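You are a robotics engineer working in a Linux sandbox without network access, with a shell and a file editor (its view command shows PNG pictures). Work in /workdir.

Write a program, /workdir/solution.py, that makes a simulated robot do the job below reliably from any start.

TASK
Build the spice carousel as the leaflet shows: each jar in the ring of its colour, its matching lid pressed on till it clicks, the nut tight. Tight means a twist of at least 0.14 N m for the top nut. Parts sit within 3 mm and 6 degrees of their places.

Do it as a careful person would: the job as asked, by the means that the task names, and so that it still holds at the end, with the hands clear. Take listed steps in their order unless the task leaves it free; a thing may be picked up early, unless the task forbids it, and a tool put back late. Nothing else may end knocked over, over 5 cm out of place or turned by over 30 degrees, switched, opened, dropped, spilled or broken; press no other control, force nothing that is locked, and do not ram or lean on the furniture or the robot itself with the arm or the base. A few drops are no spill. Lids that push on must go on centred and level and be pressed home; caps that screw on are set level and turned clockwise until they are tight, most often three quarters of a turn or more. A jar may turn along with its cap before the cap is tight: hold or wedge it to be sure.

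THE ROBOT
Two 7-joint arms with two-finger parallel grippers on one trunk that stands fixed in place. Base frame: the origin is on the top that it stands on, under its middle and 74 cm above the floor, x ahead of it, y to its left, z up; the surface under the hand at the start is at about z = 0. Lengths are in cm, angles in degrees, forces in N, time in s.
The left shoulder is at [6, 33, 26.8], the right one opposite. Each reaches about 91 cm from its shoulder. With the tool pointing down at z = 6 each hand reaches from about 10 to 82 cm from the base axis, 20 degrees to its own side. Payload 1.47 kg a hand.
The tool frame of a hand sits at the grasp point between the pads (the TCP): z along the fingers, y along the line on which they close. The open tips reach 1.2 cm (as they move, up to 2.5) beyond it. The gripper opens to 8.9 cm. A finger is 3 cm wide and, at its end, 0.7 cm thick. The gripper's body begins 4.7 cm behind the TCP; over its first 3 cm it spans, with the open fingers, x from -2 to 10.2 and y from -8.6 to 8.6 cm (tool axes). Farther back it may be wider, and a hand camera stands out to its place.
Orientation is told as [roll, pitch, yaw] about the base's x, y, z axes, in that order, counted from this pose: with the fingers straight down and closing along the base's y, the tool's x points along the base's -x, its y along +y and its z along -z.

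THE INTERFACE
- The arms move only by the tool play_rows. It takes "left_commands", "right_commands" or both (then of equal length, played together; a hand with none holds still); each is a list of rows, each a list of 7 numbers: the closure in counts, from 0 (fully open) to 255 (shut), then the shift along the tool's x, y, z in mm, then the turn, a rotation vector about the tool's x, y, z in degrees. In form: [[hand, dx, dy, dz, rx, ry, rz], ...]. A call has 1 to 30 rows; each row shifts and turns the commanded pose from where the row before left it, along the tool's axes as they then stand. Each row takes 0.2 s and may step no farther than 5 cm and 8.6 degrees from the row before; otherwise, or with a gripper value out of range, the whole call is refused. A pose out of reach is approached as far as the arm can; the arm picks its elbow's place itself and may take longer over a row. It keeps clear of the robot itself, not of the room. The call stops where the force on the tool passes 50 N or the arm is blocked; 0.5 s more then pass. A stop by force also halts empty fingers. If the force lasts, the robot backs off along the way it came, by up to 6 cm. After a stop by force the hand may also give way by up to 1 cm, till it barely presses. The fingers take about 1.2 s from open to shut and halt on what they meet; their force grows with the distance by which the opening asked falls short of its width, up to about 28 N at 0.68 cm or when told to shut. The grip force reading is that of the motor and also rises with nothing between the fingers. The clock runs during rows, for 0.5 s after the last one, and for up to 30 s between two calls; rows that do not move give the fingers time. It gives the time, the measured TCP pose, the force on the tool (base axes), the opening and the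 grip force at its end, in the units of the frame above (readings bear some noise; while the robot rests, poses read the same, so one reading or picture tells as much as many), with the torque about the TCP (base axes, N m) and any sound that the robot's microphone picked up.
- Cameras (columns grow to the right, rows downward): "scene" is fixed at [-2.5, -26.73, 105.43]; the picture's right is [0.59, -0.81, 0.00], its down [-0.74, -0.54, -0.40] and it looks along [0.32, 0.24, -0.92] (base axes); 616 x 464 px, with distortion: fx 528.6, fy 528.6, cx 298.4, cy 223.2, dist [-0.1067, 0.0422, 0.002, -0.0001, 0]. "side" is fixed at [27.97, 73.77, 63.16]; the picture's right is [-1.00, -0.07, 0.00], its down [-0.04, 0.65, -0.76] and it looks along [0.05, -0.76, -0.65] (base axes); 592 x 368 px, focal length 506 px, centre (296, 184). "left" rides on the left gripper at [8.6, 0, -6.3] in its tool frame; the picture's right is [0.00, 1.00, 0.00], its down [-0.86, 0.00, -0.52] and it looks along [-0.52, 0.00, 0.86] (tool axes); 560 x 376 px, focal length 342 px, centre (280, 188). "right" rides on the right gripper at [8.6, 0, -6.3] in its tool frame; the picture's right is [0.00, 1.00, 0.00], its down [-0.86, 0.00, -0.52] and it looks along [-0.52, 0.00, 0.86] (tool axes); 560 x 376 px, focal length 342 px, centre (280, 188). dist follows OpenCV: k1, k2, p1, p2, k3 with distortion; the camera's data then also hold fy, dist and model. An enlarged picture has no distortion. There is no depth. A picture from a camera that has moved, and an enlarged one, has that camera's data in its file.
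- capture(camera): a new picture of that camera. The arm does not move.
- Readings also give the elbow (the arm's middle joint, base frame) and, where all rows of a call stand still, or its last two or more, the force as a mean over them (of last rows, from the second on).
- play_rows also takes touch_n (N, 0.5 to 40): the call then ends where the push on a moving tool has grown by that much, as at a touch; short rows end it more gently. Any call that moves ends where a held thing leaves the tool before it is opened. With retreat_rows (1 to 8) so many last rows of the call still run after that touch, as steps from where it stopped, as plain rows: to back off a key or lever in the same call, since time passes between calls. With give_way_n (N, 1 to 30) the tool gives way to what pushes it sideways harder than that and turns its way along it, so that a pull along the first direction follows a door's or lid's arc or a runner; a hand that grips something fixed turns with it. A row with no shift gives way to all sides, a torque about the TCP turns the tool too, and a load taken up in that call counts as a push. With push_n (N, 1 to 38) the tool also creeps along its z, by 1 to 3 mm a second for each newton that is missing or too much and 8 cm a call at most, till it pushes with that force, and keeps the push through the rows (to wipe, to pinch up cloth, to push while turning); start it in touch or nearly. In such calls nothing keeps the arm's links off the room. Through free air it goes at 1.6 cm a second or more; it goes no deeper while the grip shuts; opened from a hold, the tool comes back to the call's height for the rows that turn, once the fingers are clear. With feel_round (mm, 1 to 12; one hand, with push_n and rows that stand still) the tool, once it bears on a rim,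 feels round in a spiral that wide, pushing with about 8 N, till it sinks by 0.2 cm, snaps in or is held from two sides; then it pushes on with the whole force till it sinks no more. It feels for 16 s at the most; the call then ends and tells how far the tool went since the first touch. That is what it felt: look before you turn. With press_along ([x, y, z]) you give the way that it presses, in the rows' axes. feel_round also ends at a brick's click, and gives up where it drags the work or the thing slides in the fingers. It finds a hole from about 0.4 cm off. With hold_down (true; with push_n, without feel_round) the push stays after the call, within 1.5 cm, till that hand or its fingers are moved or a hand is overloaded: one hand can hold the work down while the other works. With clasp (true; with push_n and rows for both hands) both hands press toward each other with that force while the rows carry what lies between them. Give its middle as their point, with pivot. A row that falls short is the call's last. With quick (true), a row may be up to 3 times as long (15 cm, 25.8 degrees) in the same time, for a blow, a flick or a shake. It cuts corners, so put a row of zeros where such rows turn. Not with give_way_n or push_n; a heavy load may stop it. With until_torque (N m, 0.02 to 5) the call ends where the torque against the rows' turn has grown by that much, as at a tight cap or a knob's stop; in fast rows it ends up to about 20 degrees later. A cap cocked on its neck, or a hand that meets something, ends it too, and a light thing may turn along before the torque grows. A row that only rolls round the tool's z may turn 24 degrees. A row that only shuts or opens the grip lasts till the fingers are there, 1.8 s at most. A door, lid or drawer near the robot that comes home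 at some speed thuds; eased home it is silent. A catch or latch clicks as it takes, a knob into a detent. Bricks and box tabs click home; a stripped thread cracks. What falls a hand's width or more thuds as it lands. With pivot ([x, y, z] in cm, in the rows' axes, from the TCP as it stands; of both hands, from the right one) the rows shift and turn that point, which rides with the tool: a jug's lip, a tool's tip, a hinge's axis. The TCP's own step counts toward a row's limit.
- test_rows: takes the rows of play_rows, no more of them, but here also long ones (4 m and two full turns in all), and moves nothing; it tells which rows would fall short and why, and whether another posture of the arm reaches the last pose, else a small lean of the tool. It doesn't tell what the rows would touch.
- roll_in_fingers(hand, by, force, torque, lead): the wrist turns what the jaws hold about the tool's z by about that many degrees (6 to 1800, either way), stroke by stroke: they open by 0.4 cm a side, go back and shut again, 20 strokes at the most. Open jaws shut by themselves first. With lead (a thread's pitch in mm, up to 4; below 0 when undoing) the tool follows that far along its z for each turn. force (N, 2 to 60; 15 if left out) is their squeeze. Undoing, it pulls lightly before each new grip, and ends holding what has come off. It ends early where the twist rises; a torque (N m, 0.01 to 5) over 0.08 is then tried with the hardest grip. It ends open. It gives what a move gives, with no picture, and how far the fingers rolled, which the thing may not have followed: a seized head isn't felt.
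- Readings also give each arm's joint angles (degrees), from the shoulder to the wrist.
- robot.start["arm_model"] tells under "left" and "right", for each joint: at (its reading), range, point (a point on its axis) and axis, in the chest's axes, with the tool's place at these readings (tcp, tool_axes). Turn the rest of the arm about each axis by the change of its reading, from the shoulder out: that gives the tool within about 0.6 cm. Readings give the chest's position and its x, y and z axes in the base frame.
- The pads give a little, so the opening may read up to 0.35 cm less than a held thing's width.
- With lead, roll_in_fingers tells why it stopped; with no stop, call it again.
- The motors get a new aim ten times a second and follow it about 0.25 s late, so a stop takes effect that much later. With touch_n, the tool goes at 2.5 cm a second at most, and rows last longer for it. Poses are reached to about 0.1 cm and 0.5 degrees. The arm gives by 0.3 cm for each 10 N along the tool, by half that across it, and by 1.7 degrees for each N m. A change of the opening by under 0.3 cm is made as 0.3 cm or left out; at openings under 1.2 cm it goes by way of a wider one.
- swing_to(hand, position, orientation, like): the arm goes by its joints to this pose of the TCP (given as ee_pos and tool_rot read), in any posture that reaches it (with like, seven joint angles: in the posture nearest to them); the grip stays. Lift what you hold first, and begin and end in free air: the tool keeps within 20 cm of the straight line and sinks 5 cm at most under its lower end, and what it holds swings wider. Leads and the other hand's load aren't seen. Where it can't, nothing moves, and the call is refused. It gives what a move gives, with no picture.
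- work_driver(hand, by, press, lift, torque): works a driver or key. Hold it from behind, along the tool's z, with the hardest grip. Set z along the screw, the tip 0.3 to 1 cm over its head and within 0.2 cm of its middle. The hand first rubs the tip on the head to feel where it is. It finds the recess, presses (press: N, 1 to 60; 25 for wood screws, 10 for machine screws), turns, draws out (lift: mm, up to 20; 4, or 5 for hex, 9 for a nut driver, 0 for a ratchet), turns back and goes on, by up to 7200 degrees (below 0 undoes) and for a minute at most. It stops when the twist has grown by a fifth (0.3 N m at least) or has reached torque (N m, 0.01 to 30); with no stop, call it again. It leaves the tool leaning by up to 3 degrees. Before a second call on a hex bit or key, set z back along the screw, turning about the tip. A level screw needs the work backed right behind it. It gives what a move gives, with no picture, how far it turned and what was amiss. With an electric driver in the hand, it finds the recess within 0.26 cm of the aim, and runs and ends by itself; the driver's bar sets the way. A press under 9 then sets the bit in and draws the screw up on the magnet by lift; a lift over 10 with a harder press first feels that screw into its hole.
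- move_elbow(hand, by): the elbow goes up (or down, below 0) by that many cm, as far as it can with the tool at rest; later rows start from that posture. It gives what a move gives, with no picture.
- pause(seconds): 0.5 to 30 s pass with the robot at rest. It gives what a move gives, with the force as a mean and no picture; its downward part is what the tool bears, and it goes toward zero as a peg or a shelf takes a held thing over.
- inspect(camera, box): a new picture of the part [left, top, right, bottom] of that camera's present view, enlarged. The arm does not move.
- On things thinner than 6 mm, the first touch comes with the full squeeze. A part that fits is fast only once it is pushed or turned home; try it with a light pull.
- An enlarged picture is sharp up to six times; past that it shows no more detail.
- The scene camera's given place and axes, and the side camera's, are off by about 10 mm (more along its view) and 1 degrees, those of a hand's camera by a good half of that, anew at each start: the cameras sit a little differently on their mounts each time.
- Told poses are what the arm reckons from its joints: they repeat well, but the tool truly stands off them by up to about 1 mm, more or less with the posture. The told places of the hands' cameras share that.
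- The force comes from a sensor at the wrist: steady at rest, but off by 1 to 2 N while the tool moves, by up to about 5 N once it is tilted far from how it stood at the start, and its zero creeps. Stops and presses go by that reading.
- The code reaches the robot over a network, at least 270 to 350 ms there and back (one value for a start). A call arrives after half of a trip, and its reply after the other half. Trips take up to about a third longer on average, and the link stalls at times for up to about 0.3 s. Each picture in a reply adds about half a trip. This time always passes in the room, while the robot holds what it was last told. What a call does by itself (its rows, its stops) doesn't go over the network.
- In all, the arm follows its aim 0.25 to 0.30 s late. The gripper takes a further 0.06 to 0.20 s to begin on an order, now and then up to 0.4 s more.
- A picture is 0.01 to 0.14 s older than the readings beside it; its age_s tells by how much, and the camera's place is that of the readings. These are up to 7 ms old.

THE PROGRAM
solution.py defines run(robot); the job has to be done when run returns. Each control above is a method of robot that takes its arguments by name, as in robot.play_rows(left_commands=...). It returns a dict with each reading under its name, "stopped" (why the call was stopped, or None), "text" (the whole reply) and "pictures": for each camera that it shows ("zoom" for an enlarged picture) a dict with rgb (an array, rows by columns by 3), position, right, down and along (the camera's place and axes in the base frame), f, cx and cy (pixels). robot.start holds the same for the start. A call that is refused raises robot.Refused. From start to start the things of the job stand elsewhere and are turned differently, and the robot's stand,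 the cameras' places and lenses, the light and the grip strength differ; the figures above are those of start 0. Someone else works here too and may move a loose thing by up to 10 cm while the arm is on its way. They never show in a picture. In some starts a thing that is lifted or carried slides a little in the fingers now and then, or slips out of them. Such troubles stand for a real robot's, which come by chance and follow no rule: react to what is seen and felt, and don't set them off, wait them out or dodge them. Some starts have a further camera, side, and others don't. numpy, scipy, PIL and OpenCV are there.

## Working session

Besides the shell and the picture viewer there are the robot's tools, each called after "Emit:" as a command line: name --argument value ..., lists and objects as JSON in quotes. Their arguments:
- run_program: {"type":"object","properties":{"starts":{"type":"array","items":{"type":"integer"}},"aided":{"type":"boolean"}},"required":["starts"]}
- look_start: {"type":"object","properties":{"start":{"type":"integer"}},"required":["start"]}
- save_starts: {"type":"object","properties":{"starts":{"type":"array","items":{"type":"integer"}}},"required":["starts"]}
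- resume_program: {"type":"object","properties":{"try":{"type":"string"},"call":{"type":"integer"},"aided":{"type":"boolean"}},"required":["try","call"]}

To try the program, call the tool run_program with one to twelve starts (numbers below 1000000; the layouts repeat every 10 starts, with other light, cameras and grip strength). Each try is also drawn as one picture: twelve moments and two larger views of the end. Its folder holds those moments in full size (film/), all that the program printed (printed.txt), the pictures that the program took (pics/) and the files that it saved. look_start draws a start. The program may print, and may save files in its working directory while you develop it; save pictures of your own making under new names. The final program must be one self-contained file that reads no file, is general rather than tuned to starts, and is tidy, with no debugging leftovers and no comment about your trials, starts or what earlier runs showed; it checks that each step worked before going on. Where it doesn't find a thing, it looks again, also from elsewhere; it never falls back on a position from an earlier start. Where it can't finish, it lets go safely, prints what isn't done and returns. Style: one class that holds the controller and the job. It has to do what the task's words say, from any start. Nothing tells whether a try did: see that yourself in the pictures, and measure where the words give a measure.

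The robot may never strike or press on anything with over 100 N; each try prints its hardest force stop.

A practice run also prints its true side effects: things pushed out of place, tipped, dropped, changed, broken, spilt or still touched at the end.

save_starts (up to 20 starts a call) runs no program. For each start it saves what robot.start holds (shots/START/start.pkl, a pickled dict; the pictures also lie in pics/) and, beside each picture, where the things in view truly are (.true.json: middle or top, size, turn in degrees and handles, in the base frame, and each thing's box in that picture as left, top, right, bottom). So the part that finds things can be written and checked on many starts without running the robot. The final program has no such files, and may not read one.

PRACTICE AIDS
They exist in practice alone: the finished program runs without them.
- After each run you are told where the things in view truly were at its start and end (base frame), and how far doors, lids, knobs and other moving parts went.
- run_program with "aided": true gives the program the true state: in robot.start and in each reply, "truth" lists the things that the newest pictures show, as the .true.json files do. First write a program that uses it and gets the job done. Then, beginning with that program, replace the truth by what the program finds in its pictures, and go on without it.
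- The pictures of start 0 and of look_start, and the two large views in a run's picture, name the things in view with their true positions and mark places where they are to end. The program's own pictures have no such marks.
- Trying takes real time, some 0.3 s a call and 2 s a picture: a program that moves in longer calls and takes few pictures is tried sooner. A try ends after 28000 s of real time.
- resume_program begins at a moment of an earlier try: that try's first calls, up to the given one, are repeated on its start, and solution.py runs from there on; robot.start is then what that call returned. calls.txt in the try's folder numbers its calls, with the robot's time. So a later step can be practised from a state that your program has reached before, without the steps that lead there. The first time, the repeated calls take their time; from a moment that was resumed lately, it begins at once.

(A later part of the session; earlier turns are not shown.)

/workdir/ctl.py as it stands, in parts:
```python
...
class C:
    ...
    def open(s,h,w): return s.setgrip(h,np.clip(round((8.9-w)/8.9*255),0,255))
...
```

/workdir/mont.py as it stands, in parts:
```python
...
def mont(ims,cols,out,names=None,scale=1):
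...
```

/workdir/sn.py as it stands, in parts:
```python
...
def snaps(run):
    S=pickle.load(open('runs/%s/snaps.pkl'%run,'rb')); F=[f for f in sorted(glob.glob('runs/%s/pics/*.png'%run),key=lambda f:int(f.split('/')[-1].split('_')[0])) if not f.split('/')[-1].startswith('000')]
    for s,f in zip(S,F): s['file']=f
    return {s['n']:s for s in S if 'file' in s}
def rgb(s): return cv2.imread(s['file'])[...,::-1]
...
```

```bash
cd /workdir && cat src/p3_vision.py
```

```text
    # ------------------------------------------------------------------ pictures

    def look(self):
        """Takes a picture with the working hand's camera."""
        picture = self.robot.capture(camera=self.hand)['pictures'][self.hand]
        u, _, vt = np.linalg.svd(np.array([picture['right'], picture['down'], picture['along']]).T)
        rgb = cv2.GaussianBlur(picture['rgb'].astype(np.float32) / 255, (0, 0), .7)
        view = Record(hand=self.hand, pose=self.pose(), opening=self.reading('opening'),
                      lab=cv2.cvtColor(rgb, cv2.COLOR_RGB2Lab), centre=np.array([picture['cx'], picture['cy']]) - .5,
                      told=(np.array(picture['position'], float), u @ vt, picture['f']))
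        self.remount(view)
        return view

    def remount(self, view):
        """Corrects a view's camera by the calibration, and marks what the fingers leave clear."""
        place, axes, f = view.told
        mount = self.mount[view.hand]
        view.eye, view.axes, view.f = place + axes @ mount[:3], axes @ turn(mount[3:6]), f * (1 + mount[6])
        view.clear = np.zeros(view.lab.shape[:2], np.float32)
        view.clear[3:-3, 3:-3] = 1
        half, tip, slack = view.opening / 2, tip_depth(view.opening), .1 if mount.any() else .6
        for side in (-1, 1):
            section = [(half - slack, tip + slack), (half + 1.1 + slack, tip + slack),
                       (half - slack, tip - 4), (half + 2.5, tip - 4.5)]
            corners = np.array([(x, side * y, z) for x in (-1.5 - slack, 1.5 + slack) for y, z in section])
            self.blank(view, view.pose[:3] + corners @ axes_of(view.pose).T)

    @staticmethod
    def blank(view, points):
        cv2.fillConvexPoly(view.clear, cv2.convexHull(project(view, points).round().astype(np.int32)), 0)

    def cylinders(self, but=()):
        """The solids of all things that stand somewhere."""
        return [c for t in self.things.values() if t.state != 'held' and t.name not in but for c in cylinders_of(t)]

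    def visible(self, view, points, but=()):
        return (sample(view.clear, project(view, points)) > .9) & ~hidden(points, view.eye, self.cylinders(but))

    @staticmethod
    def flatten(view, height, middle, reach):
        """The picture as a map of a level plane: its corner, colours, edge directions and valid part."""
        rows, columns = view.clear.shape
        seen = np.array([cast(view, np.array(c), height)[:2] for c in product((0, columns), (0, rows))])
        low = np.maximum(seen.min(0), np.subtract(middle[:2], reach))
        high = np.maximum(np.minimum(seen.max(0), np.add(middle[:2], reach)), low + 1)
        xs, ys = np.arange(low[0], high[0], GRID), np.arange(low[1], high[1], GRID)
        pixels = project(view, np.stack(np.broadcast_arrays(xs[None], ys[:, None], height), -1)).astype(np.float32)
        blur = GRID / 2 * view.f / np.linalg.norm(view.eye - [*middle[:2], height])
        lab = cv2.remap(cv2.GaussianBlur(view.lab, (0, 0), blur) if blur > .7 else view.lab, pixels, None, cv2.INTER_LINEAR)
        valid = cv2.erode(cv2.remap(view.clear, pixels, None, cv2.INTER_NEAREST), np.ones((3, 3)))
        dx, dy = (cv2.Sobel(lab, -1, a, 1 - a, scale=1 / 8) for a in (1, 0))
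        xx, yy, xy = (cv2.transform(a * b, np.ones((1, 3))) for a, b in ((dx, dx), (dy, dy), (dx, dy)))
        return Record(low=low, lab=lab, valid=valid, edges=((xx - yy) + 2j * xy) / (xx + yy + 1) * valid)

    @staticmethod
    def around(image, radius, order=0, width=.08):
        """At each place of a map, the mean over a circle round it, weighted by a harmonic of the bearing."""
        t = np.arange(-int(radius / GRID) - 4, int(radius / GRID) + 5) * GRID
        z = t[None] + 1j * t[:, None]
        kernel = np.exp(-.5 * ((abs(z) - radius) / width) ** 2)
        kernel = kernel / kernel.sum() * np.exp(-1j * order * np.angle(z))
        pairs = [(image.real, kernel.real)] + ([(-image.imag, kernel.imag)] if np.iscomplexobj(image) else [])
        return sum(cv2.filter2D(a.astype(np.float32), -1, b, borderType=cv2.BORDER_CONSTANT) for a, b in pairs)

    def detect(self, view, kind, middle=(27., -5.), reach=(29., 60.), floor=FLOOR):
        """Places where the view shows the top of a thing of this kind, the likeliest first."""
        radius, top = SHAPES[kind].face
        plan = self.flatten(view, floor + top, middle, np.add(reach, radius + RING_PITCH * (kind == 'turntable')))
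        score = self.around(plan.edges, radius, 2, .15 if kind in ('turntable', 'foot', 'nut') else .08)
        score /= np.maximum(self.around(plan.valid, radius), .75)
        if kind == 'turntable':
            rings = np.maximum(score - .3, 0)
            pattern = self.around(rings + 0j, RING_PITCH, 8, .15) + 1j * self.around(-1j * rings, RING_PITCH, 8, .15)
            score = np.tanh(abs(pattern) * 12)
        elif kind in ('washer', 'sleeve'):
            score = np.sqrt(score.clip(0) * self.around(plan.edges, .58, 2).clip(0))
        elif kind == 'nut':
            score *= 1.3  # Its fluted edge is only roughly round.
        peaks = (score == maximum_filter(score, 21)) & (score > .35) & (plan.valid > 0)
        bearings, found = np.arange(0, 360, 10), []
        spokes = unit(bearings)[:, :2] / GRID
        for i, j in np.argwhere(peaks[1:-1, 1:-1]) + 1:
            cell = np.array([k + (a - c) / (2 * (a - 2 * b + c) - 1e-9)
                             for k, (a, b, c) in ((j, score[i, j - 1:j + 2]), (i, score[i - 1:i + 2, j]))])
            face = np.median(sample(plan.lab, cell + .76 * radius * spokes), axis=0)
            core = sample(plan.lab, cell + .3 * spokes)[:, 0].mean()
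            busy = sample(abs(plan.edges), cell + np.array([.25, .4, .55])[:, None, None] * radius * spokes).mean()
            grey, pierced = ramp(saturation(face), .45, .3), ramp(face[0] - core, 3, 12)
            hollow = ramp(np.median(sample(plan.lab, cell + .92 * radius * spokes)[:, 0]) - face[0], 5, 12)
            likeness = {'foot': grey * ramp(face[0], 65, 50), 'nut': grey * ramp(face[0], 50, 35), 'turntable': 1.,
                        'washer': grey * pierced, 'sleeve': (1 - grey) * pierced, 'lid': max(ramp(busy, .65, .3), .7 * hollow),
                        'jar': grey * ramp(face[0], 30, 45) * (.6 + .4 * ramp(busy, .15, .35))}[kind]
            holes = -sample(plan.lab, cell + HOLE_PITCH * spokes)[:, 0] @ np.exp(6j * np.radians(bearings))
            yaw = -np.angle(pattern[i, j], deg=True) / 8 if kind == 'turntable' else np.angle(holes, deg=True) / 6
            pos = np.r_[plan.low + GRID * cell, floor]
            if score[i, j] * likeness > .35 and (abs(pos[:2] - middle[:2]) < reach).all():
                found.append(Record(kind=kind, view=view, pos=pos, pixel=project(view, pos + top * UP),
                                    score=score[i, j] * likeness, rot=turn(yaw * UP)))
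        return sorted(found, key=lambda f: -f.score)

    def detect_fallen(self, view, kind, middle, reach):
        """Things of this kind, lying on their sides, that pairs of parallel edges in the view may belong to."""
        radius, top = SHAPES[kind].solids[0][0], SHAPES[kind].solids[-1][2]
        plan = self.flatten(view, FLOOR + radius, middle, reach)
        cells = np.stack(np.meshgrid(*map(np.arange, plan.valid.shape[::-1])), -1)
        slope = (plan.low + GRID * cells - view.eye[:2]) / (view.eye[2] - radius)
        offsets, headings, scores = np.stack(np.meshgrid(*[np.arange(-30, 31) * GRID] * 2), -1), np.arange(0, 180, 6), []
        for heading in headings:
            along, across = unit(heading + np.array([0, 90]))[:, :2]
            line = np.exp(-(offsets @ across / .15) ** 2) * (abs(offsets @ along) < .37 * top)
            lines = cv2.filter2D(-(plan.edges * np.exp(-2j * np.radians(heading))).real.astype(np.float32), -1, line / line.sum())
            half = radius / GRID * np.hypot(1, slope @ across)[..., None] * across
            scores.append(np.minimum(sample(lines, cells + half), sample(lines, cells - half)))
        score, found = np.max(scores, 0), []
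        for i, j in np.argwhere((score == maximum_filter(score, 21)) & (score > .4)):
            rot = turn(90 * unit(headings[np.argmax([s[i, j] for s in scores])] + 90))
            pos = np.r_[plan.low + GRID * cells[i, j], radius]
            pos += self.floor(pos) * UP - top / 2 * rot[:, 2]
            found.append(Record(kind=kind, view=view, pos=pos, rot=rot, score=score[i, j]))
        return found

    # ------------------------------------------------------------------ fitting shapes to pictures

    def pieces(self, thing, holes):
        """The round shapes that a thing is made of or carries, with their places on it."""
        pieces = [(thing.kind, np.zeros(3))]
        if thing.kind == 'jar' and holes:
            pieces += [('hole', place) for place in np.vstack([np.zeros(3), HOLE_PITCH * unit(np.arange(0, 360, 60))])]
        if thing.kind == 'turntable':
            pieces += [('ring', RING_PITCH * unit(45 * k)) for k in range(8)]
        return pieces + [(rider.kind, self.seat(rider)) for rider in self.riders(thing)]

    def outline(self, thing, view, holes):
        """Points on the edges of a thing that the view should show, their directions and outward normals."""
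        eye, parts, solids = (view.eye - thing.pos) @ thing.rot, [], []
        for kind, place in self.pieces(thing, holes):
            for radius, height, side in SHAPES[kind].rims:
                out = unit(np.linspace(0, 360, int(np.clip(16 * radius, 8, 80)), endpoint=False))
                points = place + radius * out + height * UP
                facing = ((eye - points) * out).sum(1) / np.linalg.norm(eye - points, axis=1)
                parts.append(np.hstack([points, np.cross(UP, out), out])[side * facing >= .05 * abs(side)])
            for radius, bottom, top in SHAPES[kind].solids:
                solids.append((*place[:2], radius, place[2] + bottom, place[2] + top))
                if top - bottom > 1.2 and apart(eye, place) > 1.5 * radius:
                    spread = np.degrees(np.arccos(radius / apart(eye, place)))
                    for out in unit(bearing(place, eye) + np.array([-spread, spread])):
                        heights = np.arange(bottom + .3, top - .2, .35)
                        parts.append([np.r_[place + radius * out + h * UP, UP, out] for h in heights])
        parts = np.vstack(parts)
        parts = parts[~hidden(parts[:, :3], eye, solids)]
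        own = [thing.name] + [rider.name for rider in self.riders(thing)]
        parts = parts[self.visible(view, thing.pos + parts[:, :3] @ thing.rot.T, own)]
        return parts[:, :3], parts[:, 3:6], parts[:, 6:]

    def trace(self, thing, view, window):
        """Finds a thing's edges within a window (cm) of where they are expected."""
        points, along, out = self.outline(thing, view, holes=window < .2 and thing.state != 'held' and upright(thing))
        world = thing.pos + (points + thing.swell * out) @ thing.rot.T
        pixels = project(view, world)
        tangent = project(view, world + .01 * along @ thing.rot.T) - pixels
        tangent /= np.linalg.norm(tangent, axis=1, keepdims=True) + 1e-9
        normal = tangent[:, ::-1] * [1, -1]
        scale = view.f / np.linalg.norm(view.eye - (world.mean(0) if len(world) else thing.pos))
        width = max(2., round(window * scale))
        steps = np.arange(-width - 1, width + 1.1, .5)
        lines = pixels[:, None] + steps[:, None] * normal[:, None]
        profile = sum(sample(view.lab, lines + k * tangent[:, None]) for k in (-1, 0, 1)) / 3
        slope, steps = np.linalg.norm(profile[:, 2:] - profile[:, :-2], axis=2), steps[2:-2]
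        peak = (slope[:, 1:-1] >= slope[:, 2:]) & (slope[:, 1:-1] >= slope[:, :-2])
        best = np.argmax(peak * np.sqrt(slope[:, 1:-1]) * np.exp(-(steps / width) ** 2), axis=1)
        a, b, c = (slope[np.arange(len(best)), best + k] for k in range(3))
        offset = steps[best] + (.25 * (a - c) / np.minimum(a - 2 * b + c, -1e-6)).clip(-.5, .5)
        weight = ramp(b, .7, 3.) * (b >= np.maximum(a, c))
        return Record(thing=thing, view=view, points=points, out=out, normal=normal, weight=weight, soft=width / 3,
                      pixels=pixels + offset[:, None] * normal,
                      match=(ramp(b, .7, 1.5) * (weight > 0) * (abs(offset) < max(.8, .06 * scale))).sum() / max(len(b), 15))

    def adjust(self, things, marks, slack, calibrate):
        """One robust Gauss-Newton step of the things' poses, and maybe the camera mounts, toward the marks.

        slack says how far each thing may stray from its prior: shift, turn and a swelling of its radii.
        """
        first = {id(t): 14 + 7 * k for k, t in enumerate(things)}
        strayed = np.concatenate([self.mount[hand] * calibrate for hand in SIDE] + [t.strayed for t in things])
        mount_slack = np.array([1., 1., 1.5, 1., 1., 1., .002]) if calibrate else np.full(7, 1e-6)
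        prior = np.concatenate([mount_slack] * 2 + [slack(t) for t in things]) ** -2.
        blocks = []
        for m in marks:
            thing, view = m.thing, m.view
            arm = (m.points + thing.swell * m.out) @ thing.rot.T
            q = (thing.pos + arm - view.eye) @ view.axes
            lateral = (m.normal * q[:, :2]).sum(1) / q[:, 2]
            by_q = view.f / q[:, 2:] * np.c_[m.normal, -lateral]
            by_world = by_q @ view.axes.T
            jacobian = np.c_[-by_q, np.radians(np.cross(by_q, q)), view.f * lateral, by_world @ thing.frame,
                             np.radians(np.cross(arm, by_world)) @ thing.frame, (by_world * (m.out @ thing.rot.T)).sum(1)]
            columns = np.r_[np.arange(7) + 7 * (view.hand == 'right'), np.arange(7) + first[id(thing)]]
            miss = (m.normal * (project(view, thing.pos + arm) - m.pixels)).sum(1)
            blocks.append((jacobian, columns, miss, m.weight * 2 / np.sqrt(1 + m.weight.sum() / 20), m.soft))
        step = np.zeros(len(prior))
        for _ in range(5):
            hessian, gradient = np.diag(prior), prior * strayed
            for jacobian, columns, miss, weight, soft in blocks:
                weighted = jacobian.T * weight / (1 + ((miss + jacobian @ step[columns]) / soft) ** 2)
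                hessian[np.ix_(columns, columns)] += weighted @ jacobian
                gradient[columns] += weighted @ miss
            step = -np.linalg.solve(hessian, gradient)
        for thing in things:
            change = step[first[id(thing)]:][:7]
            thing.strayed = thing.strayed + change
            thing.pos, thing.rot = thing.pos + thing.frame @ change[:3], turn(thing.frame @ change[3:6]) @ thing.rot
            thing.swell += change[6]
        if calibrate:
            self.mount = {hand: self.mount[hand] + step[7 * k:7 * k + 7] for k, hand in enumerate(SIDE)}
            for view in {id(m.view): m.view for m in marks}.values():
                self.remount(view)

    def slack(self, thing):
        if thing.state == 'held':
            return np.array([.3, .05, .3, .2, .5, 2., .02] if thing.kind == 'sleeve' else [.1, .05, .3, .7, 3., 2., .02])
        if thing.state == 'fitted':
            rocking = .8 if any(t.kind == 'jar' and t.state == 'fitted' for t in self.things.values()) else .05
            return np.array([.3, .3, .06, rocking, rocking, 10., .02])
        if not upright(thing):
            return np.array([1., 1., .4, 6., 6., 10., .03])
        return np.array([1., 1., .02 if thing.kind == 'foot' else .25 if self.trays is None else .07, .01, .01, 10., .03])

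    def fit(self, things, windows=(.4, .3, .19, .12, .1), calibrate=False):
        """Fits things to the views that show them; returns the share of edges matched in the last one."""
        for thing in things:
            thing.strayed, thing.swell = np.zeros(7), 0.
        for window in windows:
            marks = [self.trace(thing, view, window) for thing in things for view in thing.views]
            self.adjust(things, marks, self.slack, calibrate)
        return self.matches(things[-1])[-1]

    def matches(self, thing):
        return [self.trace(thing, view, .15).match for view in thing.views]

    def best_fit(self, thing, starts):
        """Fits a thing from its pose and, unless that matches well, from others (pos, rot); keeps the best."""
        known, fits = thing.pos, []
        for thing.pos, thing.rot in [(thing.pos, thing.rot), *starts]:
            match = self.fit([thing])
            fits.append(Record(match=match, pos=thing.pos, rot=thing.rot))
            if match > .92:
                break
        best = max(fits, key=lambda fit: fit.match - .03 * np.linalg.norm(fit.pos - known) + .1 * (fit is fits[0]))
        thing.pos, thing.rot = best.pos, best.rot
        return best.match

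    def shows(self, view, thing):
        """Whether a view shows a thing where it is thought to be; None if too little of it would show."""
        probe = Record(**{**vars(thing), 'views': [view]})
        if len(self.outline(probe, view, holes=False)[0]) < 30:
            return None
        return bool(self.fit([probe]) > .35 and apart(probe.pos, thing.pos) < (.5 if thing.state == 'fitted' else 1.))

    # ------------------------------------------------------------------ telling things and colours apart

    @staticmethod
    def new_thing(found):
        return Record(name=None, kind=found.kind, colour=None, state='loose', pos=found.pos.copy(), rot=found.rot,
                      views=[found.view], frame=np.eye(3), strayed=np.zeros(7), swell=0.)

    def tint(self, thing, points, views):
        """The median colour of points on a thing; views that show a jar's side count for more."""
        points, outward, colours = thing.pos + points @ thing.rot.T, (points * [1, 1, 0]) @ thing.rot.T, []
        for view in views:
            keep = self.visible(view, points, but=(thing.name,))
            if thing.kind == 'jar':
                sight = (view.eye - points) / np.linalg.norm(view.eye - points, axis=1, keepdims=True)
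                facing = (outward * sight).sum(1) / 2
                keep = np.repeat(np.arange(len(points)), (keep * (10 * facing).clip(0) ** 2).astype(int))
            colours.append(sample(view.lab, project(view, points[keep])))
        colours = np.vstack(colours)
        return np.median(colours, axis=0) if len(colours) else None

    def colour_gaps(self, thing, views):
        circle = unit(np.arange(0, 360, 10))
        tint = self.tint(thing, 2.07 * circle + 6.35 * UP if thing.kind == 'jar' else 1.4 * circle + 1.6 * UP, views)
        return np.array([1.5 if tint is None else colour_gap(tint, colour) for colour in COLOURS])

    def gather(self, found, reach):
        """Groups the finds of several views into things, those seen best first."""
        groups = []
        for f in sorted(found, key=lambda f: -f.score):
            top = SHAPES[f.kind].face[1]
            f.pos = cast(f.view, f.pixel, top + (0. if f.kind == 'foot' else self.floor(f.pos))) - top * UP
            near = [g for g in groups if g.kind == f.kind and apart(g.pos, f.pos) < reach]
            if not near:
                groups.append(self.new_thing(f))
                groups[-1].finds = [f]
            elif all(v is not f.view for v in near[0].views):
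                near[0].views.append(f.view)
                near[0].finds.append(f)
                near[0].pos = np.mean([other.pos for other in near[0].finds], axis=0)
        for group in groups:
            group.score = sum(f.score ** 2 for f in group.finds)
        return sorted(groups, key=lambda g: -g.score)

    def explained(self, thing):
        """Whether a find is the robot's stand, or lies where another thing is known to be."""
        taken = [c for c in STANDS + self.cylinders(but=(thing.name,)) if c[3] < cylinders_of(thing)[-1][4]]
        return any(apart(footing(thing), c) < c[2] + girth(thing) - 1. for c in taken)

    def take_stock(self, found, least_match=0.):
        """Names the things still missing among the finds of several views."""
        groups = [g for g in self.gather(found, .9) if len(g.views) > 1]
        for kind in KINDS:
            names = [f'{colour} {kind}' for colour in COLOURS] if kind in ('jar', 'lid') else [kind]
            wanted = [k for k, name in enumerate(names) if name not in self.things]
            choice = []
            for group in groups if wanted else ():
                if group.kind == kind and not self.explained(group) and all(apart(group.pos, g.pos) > 3.5 for g in choice):
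                    self.fit([group], (.7, .5, .4, .3, .19, .12, .1))
                    if kind == 'lid' and least_match:
                        self.upturn(group)
                    group.match = np.mean(self.matches(group))
                    if group.match >= least_match:
                        choice.append(group)
            if not choice:
                continue
            gaps = np.array([self.colour_gaps(g, g.views)[wanted] if len(names) > 1 else [0.] for g in choice])
            cost = gaps.clip(0, 2) - np.array([np.log(g.score) + 4 * g.match for g in choice])[:, None]
            for i, j in zip(*linear_sum_assignment(cost)):
                if gaps[i, j] < (1.4 if kind == 'jar' else 1.):
                    thing = choice[i]
                    thing.name, thing.colour = names[wanted[j]], list(COLOURS)[wanted[j]] if len(names) > 1 else None
                    self.things[thing.name] = thing

    def upturn(self, lid):
        """Takes a lid to be upside down if the inner edge of its rim shows; tells whether it does."""
        probe = Record(**{**vars(lid), 'pos': lid.pos + length(lid) * UP, 'rot': turn([180, 0, 0])})
        self.fit([probe])
        if np.mean(self.matches(probe)) > .68:
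            lid.pos, lid.rot = probe.pos, probe.rot
            log('  upturned', np.round(self.matches(probe), 2), probe.rot[:, 2].round(2))  #D
        return not upright(lid)

    def take_fallen(self, name, views, place):
        """Looks for a part that lies on its side. A jar's top is its white end."""
        kind, colour = name.split()[-1], name.split()[0] if ' ' in name else None
        finds = sorted((f for view in views for f in self.detect_fallen(view, kind, place, 18)), key=lambda f: -f.score)
        guesses, fits = [guess for guess in map(self.new_thing, finds) if not self.explained(guess)], []
        for guess, flip, slide in product(guesses[:10], (0, 180), (-1.6, -.8, 0., .8, 1.6)):
            thing = Record(**{**vars(guess), 'name': name, 'colour': colour, 'views': views, 'rot': turn(flip * UP) @ guess.rot})
            thing.pos = guess.pos + length(thing) / 2 * (guess.rot[:, 2] - thing.rot[:, 2]) + slide * thing.rot[:, 2]
            self.fit([thing])
            thing.score = min(self.matches(thing))
            if kind == 'jar' and thing.score > .4:
                cap = self.tint(thing, 1.86 * unit(np.arange(0, 360, 10)) + 7.5 * UP, views)
                thing.score -= .2 * (cap is None or min(colour_gap(cap, 'white'), 1))
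            if colour and thing.score > .4:
                thing.score -= self.colour_gaps(thing, views)[list(COLOURS).index(colour)] > 1.3
            fits.append(thing)
        best = max(fits, key=lambda fit: fit.score, default=None)
        log('  fallen', name, best and (round(best.score, 2), footing(best).round(1)))  #D
        if best and best.score > (.42 if kind == 'jar' else .6):
            self.things[name] = best

    def calibrate(self, found):
        """Finds how the hand cameras truly sit, by making the views of the same things agree."""
        for reach, soft in ((2.5, 6.), (2.5, 3.), (1.2, 1.5), (.8, 1.)):
            groups = [g for g in self.gather([f for f in found if f.score > .6], reach) if len(g.views) > 2]
            marks = [Record(thing=g, view=f.view, points=np.tile(SHAPES[g.kind].face[1] * UP, (2, 1)), out=np.zeros((2, 3)),
                            normal=np.eye(2), pixels=f.pixel, weight=np.full(2, .3), soft=soft) for g in groups for f in g.finds]
            self.adjust(groups, marks, self.slack, True)
        self.take_stock(found)
        if not self.things:
            raise RuntimeError('no parts are to be seen')
        self.fit(list(self.things.values()), (.4, .3, .3, .19, .12, .1), calibrate=True)

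    def map_trays(self, views):
        """Maps the trays, which are grey where the table is not."""
        cells = np.stack(np.meshgrid(np.arange(400), np.arange(700)), -1) * MAP_CELL + MAP_CORNER
        coloured = grey = 0
        for view in views:
            bare = Record(**{**vars(view), 'clear': view.clear.copy()})
            for thing in self.things.values():
                for solid in SHAPES[thing.kind].solids:
                    self.blank(bare, hull(thing.pos, thing.rot, solid, .25))
            shade = (saturation(view.lab) - .28) * bare.clear
            shades = [sample(shade, project(view, np.insert(cells, 2, height, -1))) for height in (0., TRAY_RIM)]
            coloured, grey = coloured + (np.max(shades, 0) > 0), grey + (shades[0] < 0)
        table = cv2.morphologyEx(np.uint8(coloured > 1), cv2.MORPH_OPEN, np.ones((2, 2)))
        _, labels, stats, _ = cv2.connectedComponentsWithStats(table)
        table *= stats[labels, cv2.CC_STAT_AREA] * MAP_CELL ** 2 > 60
        open_ground = np.all([apart(cells, stand) > stand[2] + .5 for stand in STANDS], 0) & (table == 0)
        open_ground &= (cells[..., 0] > 9) & (cells[..., 0] < self.leaflet + .5)
        grey, trays = cv2.morphologyEx(np.uint8(open_ground & (grey > 1)), cv2.MORPH_OPEN, np.ones((4, 4))), np.zeros_like(table)
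        for contour in cv2.findContours(grey, cv2.RETR_EXTERNAL, cv2.CHAIN_APPROX_SIMPLE)[0]:
            if cv2.contourArea(cv2.convexHull(contour)) * MAP_CELL ** 2 > 250:
                box = cv2.boxPoints(cv2.minAreaRect(contour))
                cv2.fillConvexPoly(trays, cv2.convexHull(np.vstack([box, box + [2.5 / MAP_CELL, 0]]).round().astype(np.int32)), 1)
        trays[table > 0] = 0
        self.trays = MAP_CELL * (cv2.distanceTransform(trays, cv2.DIST_L2, 5) - cv2.distanceTransform(1 - trays, cv2.DIST_L2, 5))

    def read_rings(self):
        """Tells which ring of the turntable has which colour."""
        table, circle = self.things['turntable'], 2.43 * unit(np.arange(0, 360, 10)) + 1.8 * UP
        tints = [self.tint(table, RING_PITCH * unit(45 * k) + circle, table.views) for k in range(8)]
        gaps = np.array([[1.5 if tint is None else colour_gap(tint, colour) for tint in tints] for colour in COLOURS])
        self.rings = dict(zip(COLOURS, 45 * linear_sum_assignment(gaps.clip(0, 3))[1]))
```

```bash
cd /workdir && cat build.py ed.py lint.py lg.sh src/fault.py src/upto_nut.py src/dev.py src/drop.py; ls runs | tail -20
```

```text
import sys,re
src=''.join(open('/workdir/src/%s.py'%p).read() for p in('p1_head','p2_motion','p3_vision','p4_job'))
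if __name__=='__main__':
    if 'final' in sys.argv: src=''.join(l for l in src.splitlines(True) if not l.rstrip().endswith('#D'))
    else: src+=open('/workdir/src/dev.py').read()+''.join(open(f).read() for f in sys.argv[1:])
    compile(src,'solution.py','exec'); open('/workdir/solution.py','w').write(src); print(len(src.splitlines()),'lines')
def sub(path, pairs):
    s=open(path).read()
    for a,b in pairs:
        assert s.count(a)==1,(path,a,s.count(a))
        s=s.replace(a,b)
    open(path,'w').write(s)
def cut(path,a,b,new):
    s=open(path).read(); i=s.index(a); k=s.index(b,i) if b else len(s); open(path,'w').write(s[:i]+new+s[k:])
H,M,V,P=['src/%s.py'%n for n in('p1_head','p2_motion','p3_vision','p4_job')]
import ast,re,builtins,symtable
src=open('solution.py').read(); tree=ast.parse(src)
names=[n.id for n in ast.walk(tree) if isinstance(n,ast.Name) and isinstance(n.ctx,ast.Load)]; attrs=[n.attr for n in ast.walk(tree) if isinstance(n,ast.Attribute) and isinstance(n.ctx,ast.Load)]
top=symtable.symtable(src,'s','exec'); glob={s.get_name() for s in top.get_symbols() if s.is_assigned() or s.is_imported() or s.is_namespace()}
print('unused globals',[g for g in glob if g not in names])
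cls=[n for n in tree.body if isinstance(n,ast.ClassDef)][0]; meth=[f.name for f in cls.body if isinstance(f,ast.FunctionDef)]
print('unused methods',[m for m in meth if m not in attrs],'dups',[m for m in set(meth) if meth.count(m)>1])
stored={n.attr for n in ast.walk(tree) if isinstance(n,ast.Attribute) and isinstance(n.ctx,ast.Store)}|{k.arg for n in ast.walk(tree) if isinstance(n,ast.Call) and getattr(n.func,'id','')=='Record' for k in n.keywords if k.arg}
print('unused fields',[a for a in stored if a not in attrs])
print('unknown self.',{n.attr for n in ast.walk(tree) if isinstance(n,ast.Attribute) and getattr(n.value,'id','')=='self'}-set(meth)-stored)
def walk(t):
    for s in t.get_symbols():
        if s.is_global() and s.is_referenced() and s.get_name() not in glob and not hasattr(builtins,s.get_name()): print('undefined',s.get_name(),t.get_name())
    for c in t.get_children(): walk(c)
walk(top)
for f in ast.walk(tree):
    if isinstance(f,ast.FunctionDef):
        ld={n.id for n in ast.walk(f) if isinstance(n,ast.Name) and isinstance(n.ctx,ast.Load)}
        un=({n.id for n in ast.walk(f) if isinstance(n,ast.Name) and isinstance(n.ctx,ast.Store)}|{a.arg for a in f.args.args})-ld-{'_','self'}
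        if un: print('unused locals',f.name,un)
L=src.splitlines(); print('longest',sorted(((len(l),i+1) for i,l in enumerate(L)),reverse=True)[:12]); print('blank runs',[i for i in range(len(L)-2) if not(L[i] or L[i+1] or L[i+2])])
print([l.strip() for l in L if re.search(r'\b(log|note|DEV)\(|truth|open\(|#D',l.replace('np.log',''))])
#!/bin/bash
# compact log viewer: lg.sh run [grep pattern]
grep -E '^ *[0-9]+ +[0-9.]+ ' runs/$1/log.txt | grep -E "${2:-.}" | sed -e 's/np.float32//g; s/  */ /g; s/, /,/g; s/ tilt 0//; s/-0\.0\b/0/g; s/\b0\././g; s/\[ /[/g; s/ \]/]/g' | cut -c1-${3:-150}

class Fault(Carousel):
    once=False
    def next_part(self,tries):
        n=Carousel.next_part(self,tries)
        return n if n in SHAPES else None
    def survey(self):
        Carousel.survey(self); p=self.things['foot'].pos
        self.mode=int(np.argmin([apart(p,q) for q in((36.2,-11.8),(41.4,-14.3),(37.8,-8.6),(32.2,-10.3))])); log('TEST mode',self.mode)
    def sight_held(self):
        v=Carousel.sight_held(self); t=self.held
        if t.kind=='nut' and self.mode in(0,3):
            t.offset=t.offset+([.45,0,-.57] if self.mode==0 else [0,0,-.6]); t.pos=v.pose[:3]+t.frame@t.offset
        return v
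    def tighten(self,nut):
        if self.mode==1 and not self.once:
            self.once=True; self.release(nut); raise RuntimeError('TEST let go on the rod')
        Carousel.tighten(self,nut)
    def roll(self,by,**o):
        r=Carousel.roll(self,by,**o)
        if self.mode==2 and not self.once:
            self.once=True; self.state=dict(self.state,text='torque asked for')
        return r
def run(robot):
    DEV.job=Fault(Spy(robot))
    try: DEV.job.run()
    except Exception: print(traceback.format_exc()[-900:])
    pickle.dump(DEV.snaps,open('snaps.pkl','wb'))

_next=Carousel.next_part
def next_part(self,tries):
    n=_next(self,tries)
    return n if n in SHAPES else None
Carousel.next_part=next_part


# ---- development only
import pickle, copy, time, traceback
np.set_printoptions(suppress=True, linewidth=200, precision=2)
TN={'carousel foot':'foot','thrust washer':'washer','spice turntable':'turntable','bamboo sleeve':'sleeve','top nut':'nut'}
for a,b in zip('cayenne mace turmeric thyme poppy sumac nigella sesame'.split(),COLOURS): TN[a+' jar']=b+' jar'; TN[b+' jar lid']=b+' lid'
DEV=Record(t=0,n=0,truth={},snaps=[],job=None,where={},handled=set())
def log(*a):
    with open('log.txt','a') as f: print('%4d %6.1f'%(DEV.n,DEV.t),*a,file=f)
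def bare(t):
    return Record(**{k:copy.copy(v) for k,v in vars(t).items() if k not in('views','finds')},views=[])
def err(t):
    T=DEV.truth.get(t.name)
    if T is None: return ''
    h=SHAPES[t.kind].solids[-1][2] if t.kind!='nut' else 3.5
    return 'err %s tilt %s'%((t.pos+t.rot[:,2]*h/2-T['centre']).round(2).tolist(),T['tilt'])
def lean(R): return np.degrees(R[:2,2]).round(1).tolist()
def note(tag,job,t=None,match=0,before=None,extra=''):
    if tag=='survey':
        log('survey',len(job.things),job.mount['left'].round(3),job.mount['right'].round(3),'leaflet %.1f'%job.leaflet)
        for t in job.things.values(): log('   ',t.name,t.pos.round(2),len(t.views),err(t))
    elif tag=='held':
        log('  held',t.name,'m %.2f'%match,'off',t.offset.round(2),'d',(t.offset-before[0]).round(2),'lean',lean(t.rot),'op',job.reading('opening'),err(t))
    else:
        log(' ',tag,t.name,'m %.2f'%match,t.pos.round(2),'d',(t.pos-before).round(2) if before is not None else '','lean',lean(t.rot),'yaw %.1f'%bearing([0,0],t.rot[:,0]),err(t),extra)
def watch(j):
    for n,T in DEV.truth.items():
        old=DEV.where.get(n); DEV.where[n]=T; t=j.things.get(n)
        if old and (t is None or t.state=='loose') and n not in DEV.handled and (np.linalg.norm(np.subtract(T['centre'],old['centre']))>.35 or abs(T['tilt']-old['tilt'])>8): log('WATCH',n,old['centre'],'->',T['centre'],'tilt',T['tilt'])
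        DEV.handled.discard(n)
    if j.held: DEV.handled.add(j.held.name)
class Spy:
    def __init__(s,robot): s.r=robot; s.start=robot.start; s.Refused=robot.Refused
    def __getattr__(s,name):
        def f(**kw):
            r=getattr(s.r,name)(**kw); DEV.n+=1; j=DEV.job; h=j.hand
            if name=='test_rows':
                if 'fall short' in r['text']: log('    test:',r['text'][:200].replace('\n',' '))
                return r
            DEV.t=r.get('time_s',DEV.t)
            if name=='capture':
                T=r.get('truth') or []; DEV.truth={TN.get(t['name'],t['name']):t for t in (T['things'] if isinstance(T,dict) else T)}
                DEV.snaps.append(dict(n=DEV.n,hand=kw['camera'],state={k:v for k,v in j.state.items() if k not in('pictures','text','truth')},truth=DEV.truth,
                    pic={k:v for k,v in r['pictures'][kw['camera']].items() if k!='rgb'},things={k:bare(t) for k,t in j.things.items()},mount=dict(j.mount),rings=j.rings))
                watch(j)
                if len(DEV.snaps)%10==0: pickle.dump(DEV.snaps,open('snaps.pkl','wb'))
            else:
                extra=[l[:230] for l in r['text'].split('\n') if not l.startswith(('left_','right_','chest','time_s','stops so far','hardest press')) and 'joints allow' not in l]
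                with open('moves.txt','a') as o: print('%4d %6.1f'%(DEV.n,DEV.t),name,h,len(kw.get(h+'_commands',[])),{k:v for k,v in kw.items() if 'commands' not in k},r[h+'_ee_pos'],r[h+'_tool_rot'],'F',r[h+'_ft_force'],'T',r[h+'_ft_torque'],'op',r[h+'_opening'],r[h+'_gripper_force'],'J',[round(x) for x in r[h+'_joint angles']],extra,file=o)
                extra=[l for l in extra if 'as much as was asked' not in l and 'hardest press' not in l]
                if extra: log('    >>',extra)
            return r
        return f
def run(robot):
    DEV.job=Carousel(Spy(robot)); t0=time.time()
    try: DEV.job.run()
    except Exception: print(traceback.format_exc()[-900:])
    pickle.dump(DEV.snaps,open('snaps.pkl','wb')); log('END real %.0f'%(time.time()-t0))

class Drop(Carousel):
    cur=None; rng=None
    def next_part(self,tries):
        if self.rng is None: self.rng=np.random.default_rng(int(self.robot.start['pictures']['left']['rgb'].sum())); self.used=set()
        for n in ('washer','turntable','red jar'):
            if not self.fitted(n) and tries[n]>0: return n
        if self.cur and tries[self.cur]<13: log('TEST FAIL',self.cur); self.cur=None
        if not self.cur:
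            if DEV.t>1150: return None
            kind=self.rng.choice(['jar','lid','sleeve'],p=[.45,.45,.1]); c=[t.name for t in self.movable() if t.kind==kind and t.name not in self.used and upright(t)] or [t.name for t in self.movable() if t.kind=='jar' and upright(t)]
            self.cur=str(self.rng.choice(c)); self.used.add(self.cur); self.dropped=False
        return self.cur
    def install(self,thing):
        if thing.name!=self.cur or self.dropped and not upright(thing): return super().install(thing)
        self.pick(thing); lid=thing.kind=='lid'
        if self.dropped:
            self.set_down(); log('TEST OK',thing.name); self.cur=None; return
        self.dropped=True; self.shift((9 if lid else 7.5 if thing.kind=='jar' else 1)*UP)
        self.move(self.pose()+[0,0,self.rng.uniform(0,3)+8*lid,self.rng.uniform(-15,15),self.rng.uniform(15,30)+25*lid,0])
        self.held=None; self.set_fingers(7.); self.lose(thing); raise RuntimeError('TEST DROP of '+thing.name)
def run(robot):
    import builtins; real=builtins.print
    globals()['print']=lambda *a,**k: real(*a,**k) if k else None
    DEV.job=Drop(Spy(robot)); t0=time.time()
    try: DEV.job.run()
    except Exception: real(traceback.format_exc()[-900:])
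    pickle.dump(DEV.snaps,open('snaps.pkl','wb')); log('END real %.0f'%(time.time()-t0))
027_start11094
027_start12095
027_start2085
027_start3086
027_start4087
027_start5088
027_start6089
027_start7090
027_start8091
027_start9092
028_start11094
028_start9092
029_start9092
030_start9092
031_start9092
032_start9092
033_start11094
033_start2085
033_start4087
033_start9092
```

```bash
cd /workdir && ./lg.sh 033_start11094 . 170 | head -90; ls runs/033_start11094 runs/033_start11094/film; cat runs/033_start11094/printed.txt | head -30
```

```text
 34 62.1 WATCH foot [41.4,-14.3,8.4] -> [46.4,-13.4,8.4]
 34 62.1 survey 21 [-.68 -.19 .5 -.2 -.1 .4 -.] [.27 .33 .28 .1 -.13 .4 .] leaflet 51.8
 34 62.1 turntable [39.9 -37.65 .48] 5 err [-.1,-.15,.08]
 34 62.1 foot [41.3 -14.45 .02] 5 err [-5.1,-1.05,-.03]
 34 62.1 orange jar [31.72 .62 -.06] 7 err [.02,.02,-.04]
 34 62.1 blue jar [35.45 11.03 .31] 6 err [.05,.03,-.06]
 34 62.1 white jar [41.46 14.73 .34] 5 err [.06,.03,-.03]
 34 62.1 red jar [41.46 7.13 .3] 5 err [.06,.03,-.07]
 34 62.1 black jar [11.05 12.63 .] 4 err [.05,.03,.03]
 34 62.1 purple jar [49.06 14.73 .33] 3 err [.06,.03,-.04]
 34 62.1 green jar [10.88 4.8 .09] 3 err [.08,0,.11]
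 34 62.1 yellow jar [49.07 7.14 .36] 2 err [.07,.04,-.02]
 34 62.1 nut [24.06 -45.56 .49] 4 err [-.14,-.06,.04]
 34 62.1 sleeve [15.78 -34.37 .1] 5 err [-.22,-.07,.13]
 34 62.1 washer [23.09 -33.96 .45] 5 err [-.11,-.06,.05]
 34 62.1 purple lid [28.66 15.33 .33] 8 
 34 62.1 red lid [33.88 22.33 .37] 7 err [.08,.03,-.03]
 34 62.1 yellow lid [41.48 22.32 .39] 6 err [.08,.02,-.01]
 34 62.1 green lid [26.27 29.95 .37] 6 
 34 62.1 white lid [33.87 29.94 .39] 5 
 34 62.1 blue lid [49.07 22.32 .36] 5 
 34 62.1 orange lid [49.09 29.94 .36] 4 err [.09,.04,-.04]
 34 62.1 black lid [41.47 29.94 .33] 5 
 34 62.1 TEST mode 1
 38 84.5 carousel foot m .93 [46.31 -13.52 .] d [5.01 .93 -.02] lean [.0,.0] yaw .0 err [-.09,-.12,-.05] 
 41 88.2 carousel foot m .88 [46.29 -13.59 .] d [-.02 -.07 .] lean [.0,0] yaw 0 err [-.11,-.19,-.05] 
 42 88.2 PICK washer right washer None -34 -143 rise .0 cost 4.0 [23.09 -33.96 .45]
 46 94.3 sight washer m .70 [23.16 -34.02 .48] d [.07 -.06 .03] lean [0,.0] yaw -2.5 err [-.04,-.12,.08] []
 49 103.1 sight washer m .73 [23.18 -34.05 .41] d [.03 -.03 -.07] lean [.0,.0] yaw -2.5 err [-.02,-.15,.01] [.64]
 54 116.1 BRING washer -34 -99 [46.29 -13.59 1.8]
 56 119.9 held washer m .99 off [1.18 .07 2.52] d [.09 .07 -.18] lean [-.2,.4] op 5.21 err [.03,.13,.11]
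 56 119.9 carousel foot m .96 [46.44 -13.5 .] d [.15 .09 -.] lean [0,.0] yaw 0 err [.04,-.1,-.05] 
 58 122.3 held washer m .98 off [1.15 .09 2.44] d [-.03 .02 -.08] lean [-.2,-.2] op 5.21 err [.09,.17,.13]
 58 122.3 carousel foot m .92 [46.44 -13.53 .] d [-. -.03 .] lean [0,.0] yaw 0 err [.04,-.13,-.05] 
 61 129.1 lower True [46.44 -13.42 15.37] [.2 1.8 .3]
 62 142.0 feel [46.44 -13.37 7.44]
 63 145.3 lower True [46.41 -13.36 2.27] [.4 2.7 .4]
 70 154.8 carousel foot m .69 [46.27 -13.53 .03] d [-.17 -. .03] lean [.0,0] yaw .0 err [-.13,-.13,-.02] 
 73 158.6 carousel foot m .76 [46.26 -13.54 .04] d [-.01 -.01 .02] lean [.0,0] yaw -.1 err [-.14,-.15,-.01] 
 74 158.6 PICK turntable right turntable None -33 -213 rise .0 cost 1.1 [39.9 -37.65 .48]
 77 163.6 sight turntable m .81 [39.88 -37.64 .53] d [-.02 . .05] lean [.0,.0] yaw 1.3 err [-.12,-.14,.13] [.82]
 80 170.9 sight turntable m .82 [39.91 -37.66 .55] d [.02 -.02 .02] lean [.0,.0] yaw 1.3 err [-.09,-.16,.15] [.79]
 84 179.6 BRING turntable -33 -244 [46.27 -13.55 2.8]
 86 186.2 held turntable m .78 off [1.33 .2 3.81] d [.02 .21 -.03] lean [.1,-.1] op 3.15 err [-.19,-.14,.09]
 88 189.2 held turntable m .80 off [1.31 .21 3.76] d [-.02 .01 -.05] lean [.1,-.1] op 3.15 err [-.2,-.14,.13]
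 91 198.2 lower True [46.21 -13.6 14.31] [-.8 -.5 -.5]
 92 211.0 feel [46.23 -13.6 6.3]
 93 212.5 lower True [46.18 -13.6 5.72] [-2.8 -.7 -.5]
 94 214.3 lower True [46.18 -13.6 4.73] [-3.5 -1.2 .3]
 95 216.1 lower True [46.17 -13.57 3.64] [-4. -1.3 1.4]
 96 217.5 lower True [46.17 -13.59 3.59] [-4. -1.1 1.2]
 97 218.9 lower True [46.18 -13.61 3.6] [-4.6 -1.7 2.4]
 98 220.5 lower True [46.18 -13.61 3.58] [-4.7 -1. 2.]
 99 222.0 lower True [46.19 -13.59 3.48] [-3.8 -1.4 1.2]
 99 222.0 TROUBLE the turntable would not go into its place
 102 229.7 spot [39.91 -37.66 .55] -33 -228 cost 10.1
 105 239.4 held turntable m .57 off [1.25 .32 3.72] d [-.06 .11 -.04] lean [.1,-.6] op 3.15 err [-.23,-.22,.1]
 113 260.6 carousel foot m .66 [46.26 -13.55 .03] d [. -.01 -.02] lean [.0,0] yaw .0 err [-.14,-.15,-.02] 
 116 264.4 carousel foot m .73 [46.26 -13.54 .08] d [-. .02 .06] lean [.0,0] yaw -.1 err [-.14,-.14,.03] 
 124 272.9 PICK turntable right turntable None -33 -213 rise .0 cost 1.1 [39.93 -37.74 .55]
 127 278.7 sight turntable m .82 [40.11 -37.66 .55] d [.18 .08 -.] lean [.0,.0] yaw -10.3 err [-.09,-.16,.15] [.82]
 130 286.9 sight turntable m .82 [40.1 -37.64 .55] d [-.01 .01 .] lean [.0,.0] yaw -10.3 err [-.1,-.14,.15] [.79]
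 134 295.4 BRING turntable -33 -244 [46.27 -13.54 2.8]
 136 302.0 held turntable m .76 off [1.4 .19 3.86] d [.02 .19 -.08] lean [.2,-.1] op 3.15 err [-.23,-.14,.12]
 138 305.0 held turntable m .77 off [1.36 .24 3.87] d [-.04 .05 .01] lean [.2,-.1] op 3.15 err [-.17,-.22,.16]
 141 313.0 lower True [46.23 -13.58 15.12] [-1.1 -.7 .1]
 142 325.9 feel [46.21 -13.59 7.08]
 143 328.4 lower True [46.19 -13.59 3.83] [-3.2 -1.2 1.2]
 144 329.8 lower True [46.14 -13.59 3.64] [-3.3 -1. 1.2]
 145 331.1 lower True [46.14 -13.58 3.63] [-4.4 -.9 2.2]
 146 332.5 lower True [46.12 -13.56 3.62] [-3.8 -1.1 2.8]
 147 333.9 lower True [46.13 -13.57 3.62] [-6.2 -1.2 4.3]
 148 335.5 lower True [46.12 -13.55 3.6] [-5.4 -1.5 3.7]
 149 337.0 lower True [46.18 -13.54 3.49] [-2.8 -.2 1.2]
 149 337.0 TROUBLE the turntable would not go into its place
 152 344.7 spot [40.1 -37.64 .55] -33 -228 cost 10.1
 155 354.0 held turntable m .55 off [1.33 .15 3.66] d [-.03 -.08 -.21] lean [.1,.1] op 3.13 err [-.09,-.17,.14] tilt 1
 163 377.4 carousel foot m .66 [46.28 -13.52 .02] d [.02 .02 -.06] lean [.0,0] yaw .0 err [-.12,-.12,-.03] 
 166 381.1 carousel foot m .72 [46.26 -13.53 .05] d [-.01 -.01 .03] lean [.0,0] yaw -.1 err [-.13,-.14,.0] 
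 174 389.6 PICK turntable right turntable None -33 -213 rise .0 cost 1.1 [40.17 -37.68 .55]
 177 394.5 sight turntable m .82 [40.15 -37.66 .54] d [-.02 .01 -.01] lean [.0,.0] yaw -29.1 err [-.05,-.16,.14] [.83]
 180 401.9 sight turntable m .80 [40.16 -37.67 .52] d [.01 -. -.02] lean [.0,.0] yaw -29.1 err [-.04,-.17,.12] [.77]
 184 410.6 BRING turntable -33 -244 [46.27 -13.54 2.8]
 186 417.2 held turntable m .79 off [1.33 .18 3.99] d [-.06 .19 -.02] lean [.6,-.2] op 3.15 err [-.2,-.13,.16]
 188 420.4 held turntable m .79 off [1.31 .2 3.95] d [-.02 .02 -.04] lean [.0,-.1] op 3.15 err [-.27,-.15,.14]
 191 428.5 lower True [46.22 -13.55 15.12] [-.8 -.7 .]
 192 441.4 feel [46.22 -13.56 7.15]
 193 443.3 lower True [46.22 -13.54 5.44] [-1. -.5 -.5]
 194 445.3 lower True [46.18 -13.53 3.67] [-3.1 -.7 1.]
 195 446.7 lower True [46.15 -13.55 3.6] [-4.5 -1.3 2.1]
runs/033_start11094:
calls.txt
film
film.png
log.txt
moves.txt
pics
printed.txt
snaps.pkl
solution.py

runs/033_start11094/film:
00_0s.png
01_40s.png
02_83s.png
03_122s.png
04_159s.png
05_239s.png
06_302s.png
07_441s.png
08_547s.png
09_755s.png
10_914s.png
11_1046s.png
Trying again, as the turntable would not go into its place.
Trying again, as the turntable would not go into its place.
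Trying again, as the turntable would not go into its place.
Trying again, as the sleeve would not go into its place.
Trying again, as the sleeve would not go into its place.
Trying again, as TEST let go on the rod.
Not done: red jar, orange jar, yellow jar, green jar, blue jar, purple jar, black jar, white jar, red lid, orange lid, yellow lid, green lid, blue lid, purple lid, black lid, white lid.
```

```bash
cd /workdir && cat sn.py off.py mont.py | head -70; ls runs/033_start11094/pics | head -30; ls runs | grep -E '^02[0-5]' | tr '\n' ' '
```

```text
import pickle,glob,sys,cv2,numpy as np
from mont import mont
def snaps(run):
    S=pickle.load(open('runs/%s/snaps.pkl'%run,'rb')); F=[f for f in sorted(glob.glob('runs/%s/pics/*.png'%run),key=lambda f:int(f.split('/')[-1].split('_')[0])) if not f.split('/')[-1].startswith('000')]
    for s,f in zip(S,F): s['file']=f
    return {s['n']:s for s in S if 'file' in s}
def rgb(s): return cv2.imread(s['file'])[...,::-1]
if __name__=='__main__':
    S=snaps(sys.argv[1]); n=[int(a) for a in sys.argv[3:]]
    if not n: print(list(S))
    else: mont([rgb(S[k]) for k in n],int(sys.argv[2]),'view/a.png',n,.75 if int(sys.argv[2])>2 else 1)
# offline replay helpers
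import pickle,time,build,copy
from sn import snaps,rgb
from mont import mont
exec(build.src); exec(open('src/dev.py').read().split('class Spy')[0])
def log(*a): print(*a)
def job_at(s,things=None,mount=None):
    j=Carousel(Record(start=s['state'])); j.hand=s['hand']; j.things=copy.deepcopy(s['things'] if things is None else things); j.mount=dict(mount or s['mount']); j.rings=s['rings']; DEV.truth=s['truth']
    return j
def view_at(j,s):
    j.hand=s['hand']; j.state=s['state']; j.robot=Record(capture=lambda camera:{'pictures':{camera:dict(s['pic'],rgb=rgb(s))}}); DEV.truth=s['truth']
    return j.look()
def surveyed(run):
    S=snaps(run); L=list(S.values()); j=job_at(L[min(14,len(L)-1)]); j.overviews=[view_at(j,s) for s in L[:14]]; return j,S
def show(v): return (cv2.cvtColor(v.lab,cv2.COLOR_Lab2RGB)*255).clip(0,255).astype(np.uint8)
def overlay(j,v,things,zoom=2,box=None):
    im=cv2.resize(show(v),None,fx=zoom,fy=zoom,interpolation=cv2.INTER_CUBIC)
    for t in things:
        for u in project(v,t.pos+j.outline(t,v,True)[0]@t.rot.T): cv2.circle(im,tuple(np.round((u+.5)*zoom-.5).astype(int)),1,(0,255,255),-1)
    return im if box is None else im[box[1]*zoom:box[3]*zoom,box[0]*zoom:box[2]*zoom]
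import sys,pickle,cv2,numpy as np
def mont(ims,cols,out,names=None,scale=1):
    ims=[cv2.resize(i,None,fx=scale,fy=scale,interpolation=cv2.INTER_AREA if scale<1 else cv2.INTER_CUBIC) for i in ims]
    H=max(i.shape[0] for i in ims);W=max(i.shape[1] for i in ims)
    o=np.zeros((H*((len(ims)+cols-1)//cols),W*cols,3),np.uint8)
    for k,i in enumerate(ims):
        y,x=(k//cols)*H,(k%cols)*W
        o[y:y+i.shape[0],x:x+i.shape[1]]=i
        if names: cv2.putText(o,str(names[k]),(x+4,y+16),0,.55,(0,255,0),1)
    cv2.imwrite(out,o[...,::-1])
if __name__=='__main__':
    P=pickle.load(open(sys.argv[1],'rb')); n=sys.argv[4:] or list(P)
    mont([P[k]['rgb'] for k in n],int(sys.argv[3]),sys.argv[2],n)
000_left.json
000_left.png
000_right.json
000_right.png
000_scene.json
000_scene.png
000_side.json
000_side.png
008_left.json
008_left.png
010_left.json
010_left.png
013_left.json
013_left.png
015_left.json
015_left.png
018_left.json
018_left.png
020_left.json
020_left.png
023_left.json
023_left.png
028_right.json
028_right.png
030_right.json
030_right.png
033_right.json
033_right.png
035_right.json
035_right.png
020_start0 020_start13 020_start2 020_start32 020_start37 020_start5 021_start32 021_start37 021_start40 021_start41 021_start42 021_start43 021_start44 021_start45 021_start46 021_start47 021_start48 021_start49 022_start20 022_start22 022_start41 022_start43 022_start44 022_start45 022_start46 022_start48 023_start22 023_start27 023_start28 023_start41 023_start43 023_start44 023_start45 023_start46 024_start50 024_start51 024_start52 024_start53 024_start54 024_start55 024_start56 024_start57 024_start58 024_start59 024_start60 024_start61 025_start52 025_start55 025_start62 025_start63 025_start64 025_start65 025_start66 025_start67 025_start68 025_start69 025_start70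 025_start71 
```

```bash
cd /workdir && python3 - <<'E'
from sn import *
import re
ims=[];names=[]
for run in ['033_start11094']+['025_start%d'%k for k in range(62,72)]+['024_start50']:
    S=snaps(run); L=list(S.values())
    s=L[15] if run!='024_start50' else L[14]
    ims.append(rgb(s)); j=s['things']
    lf=re.search(r'leaflet ([\d.]+)',open('runs/%s/log.txt'%run).read())
    names.append('%s foot %s lf %s'%(run[4:],j['foot'].pos[:2].round(1),lf and lf.group(1)))
mont(ims,3,'view/a.png',names,.75)
E
```

```text
(no output)
```

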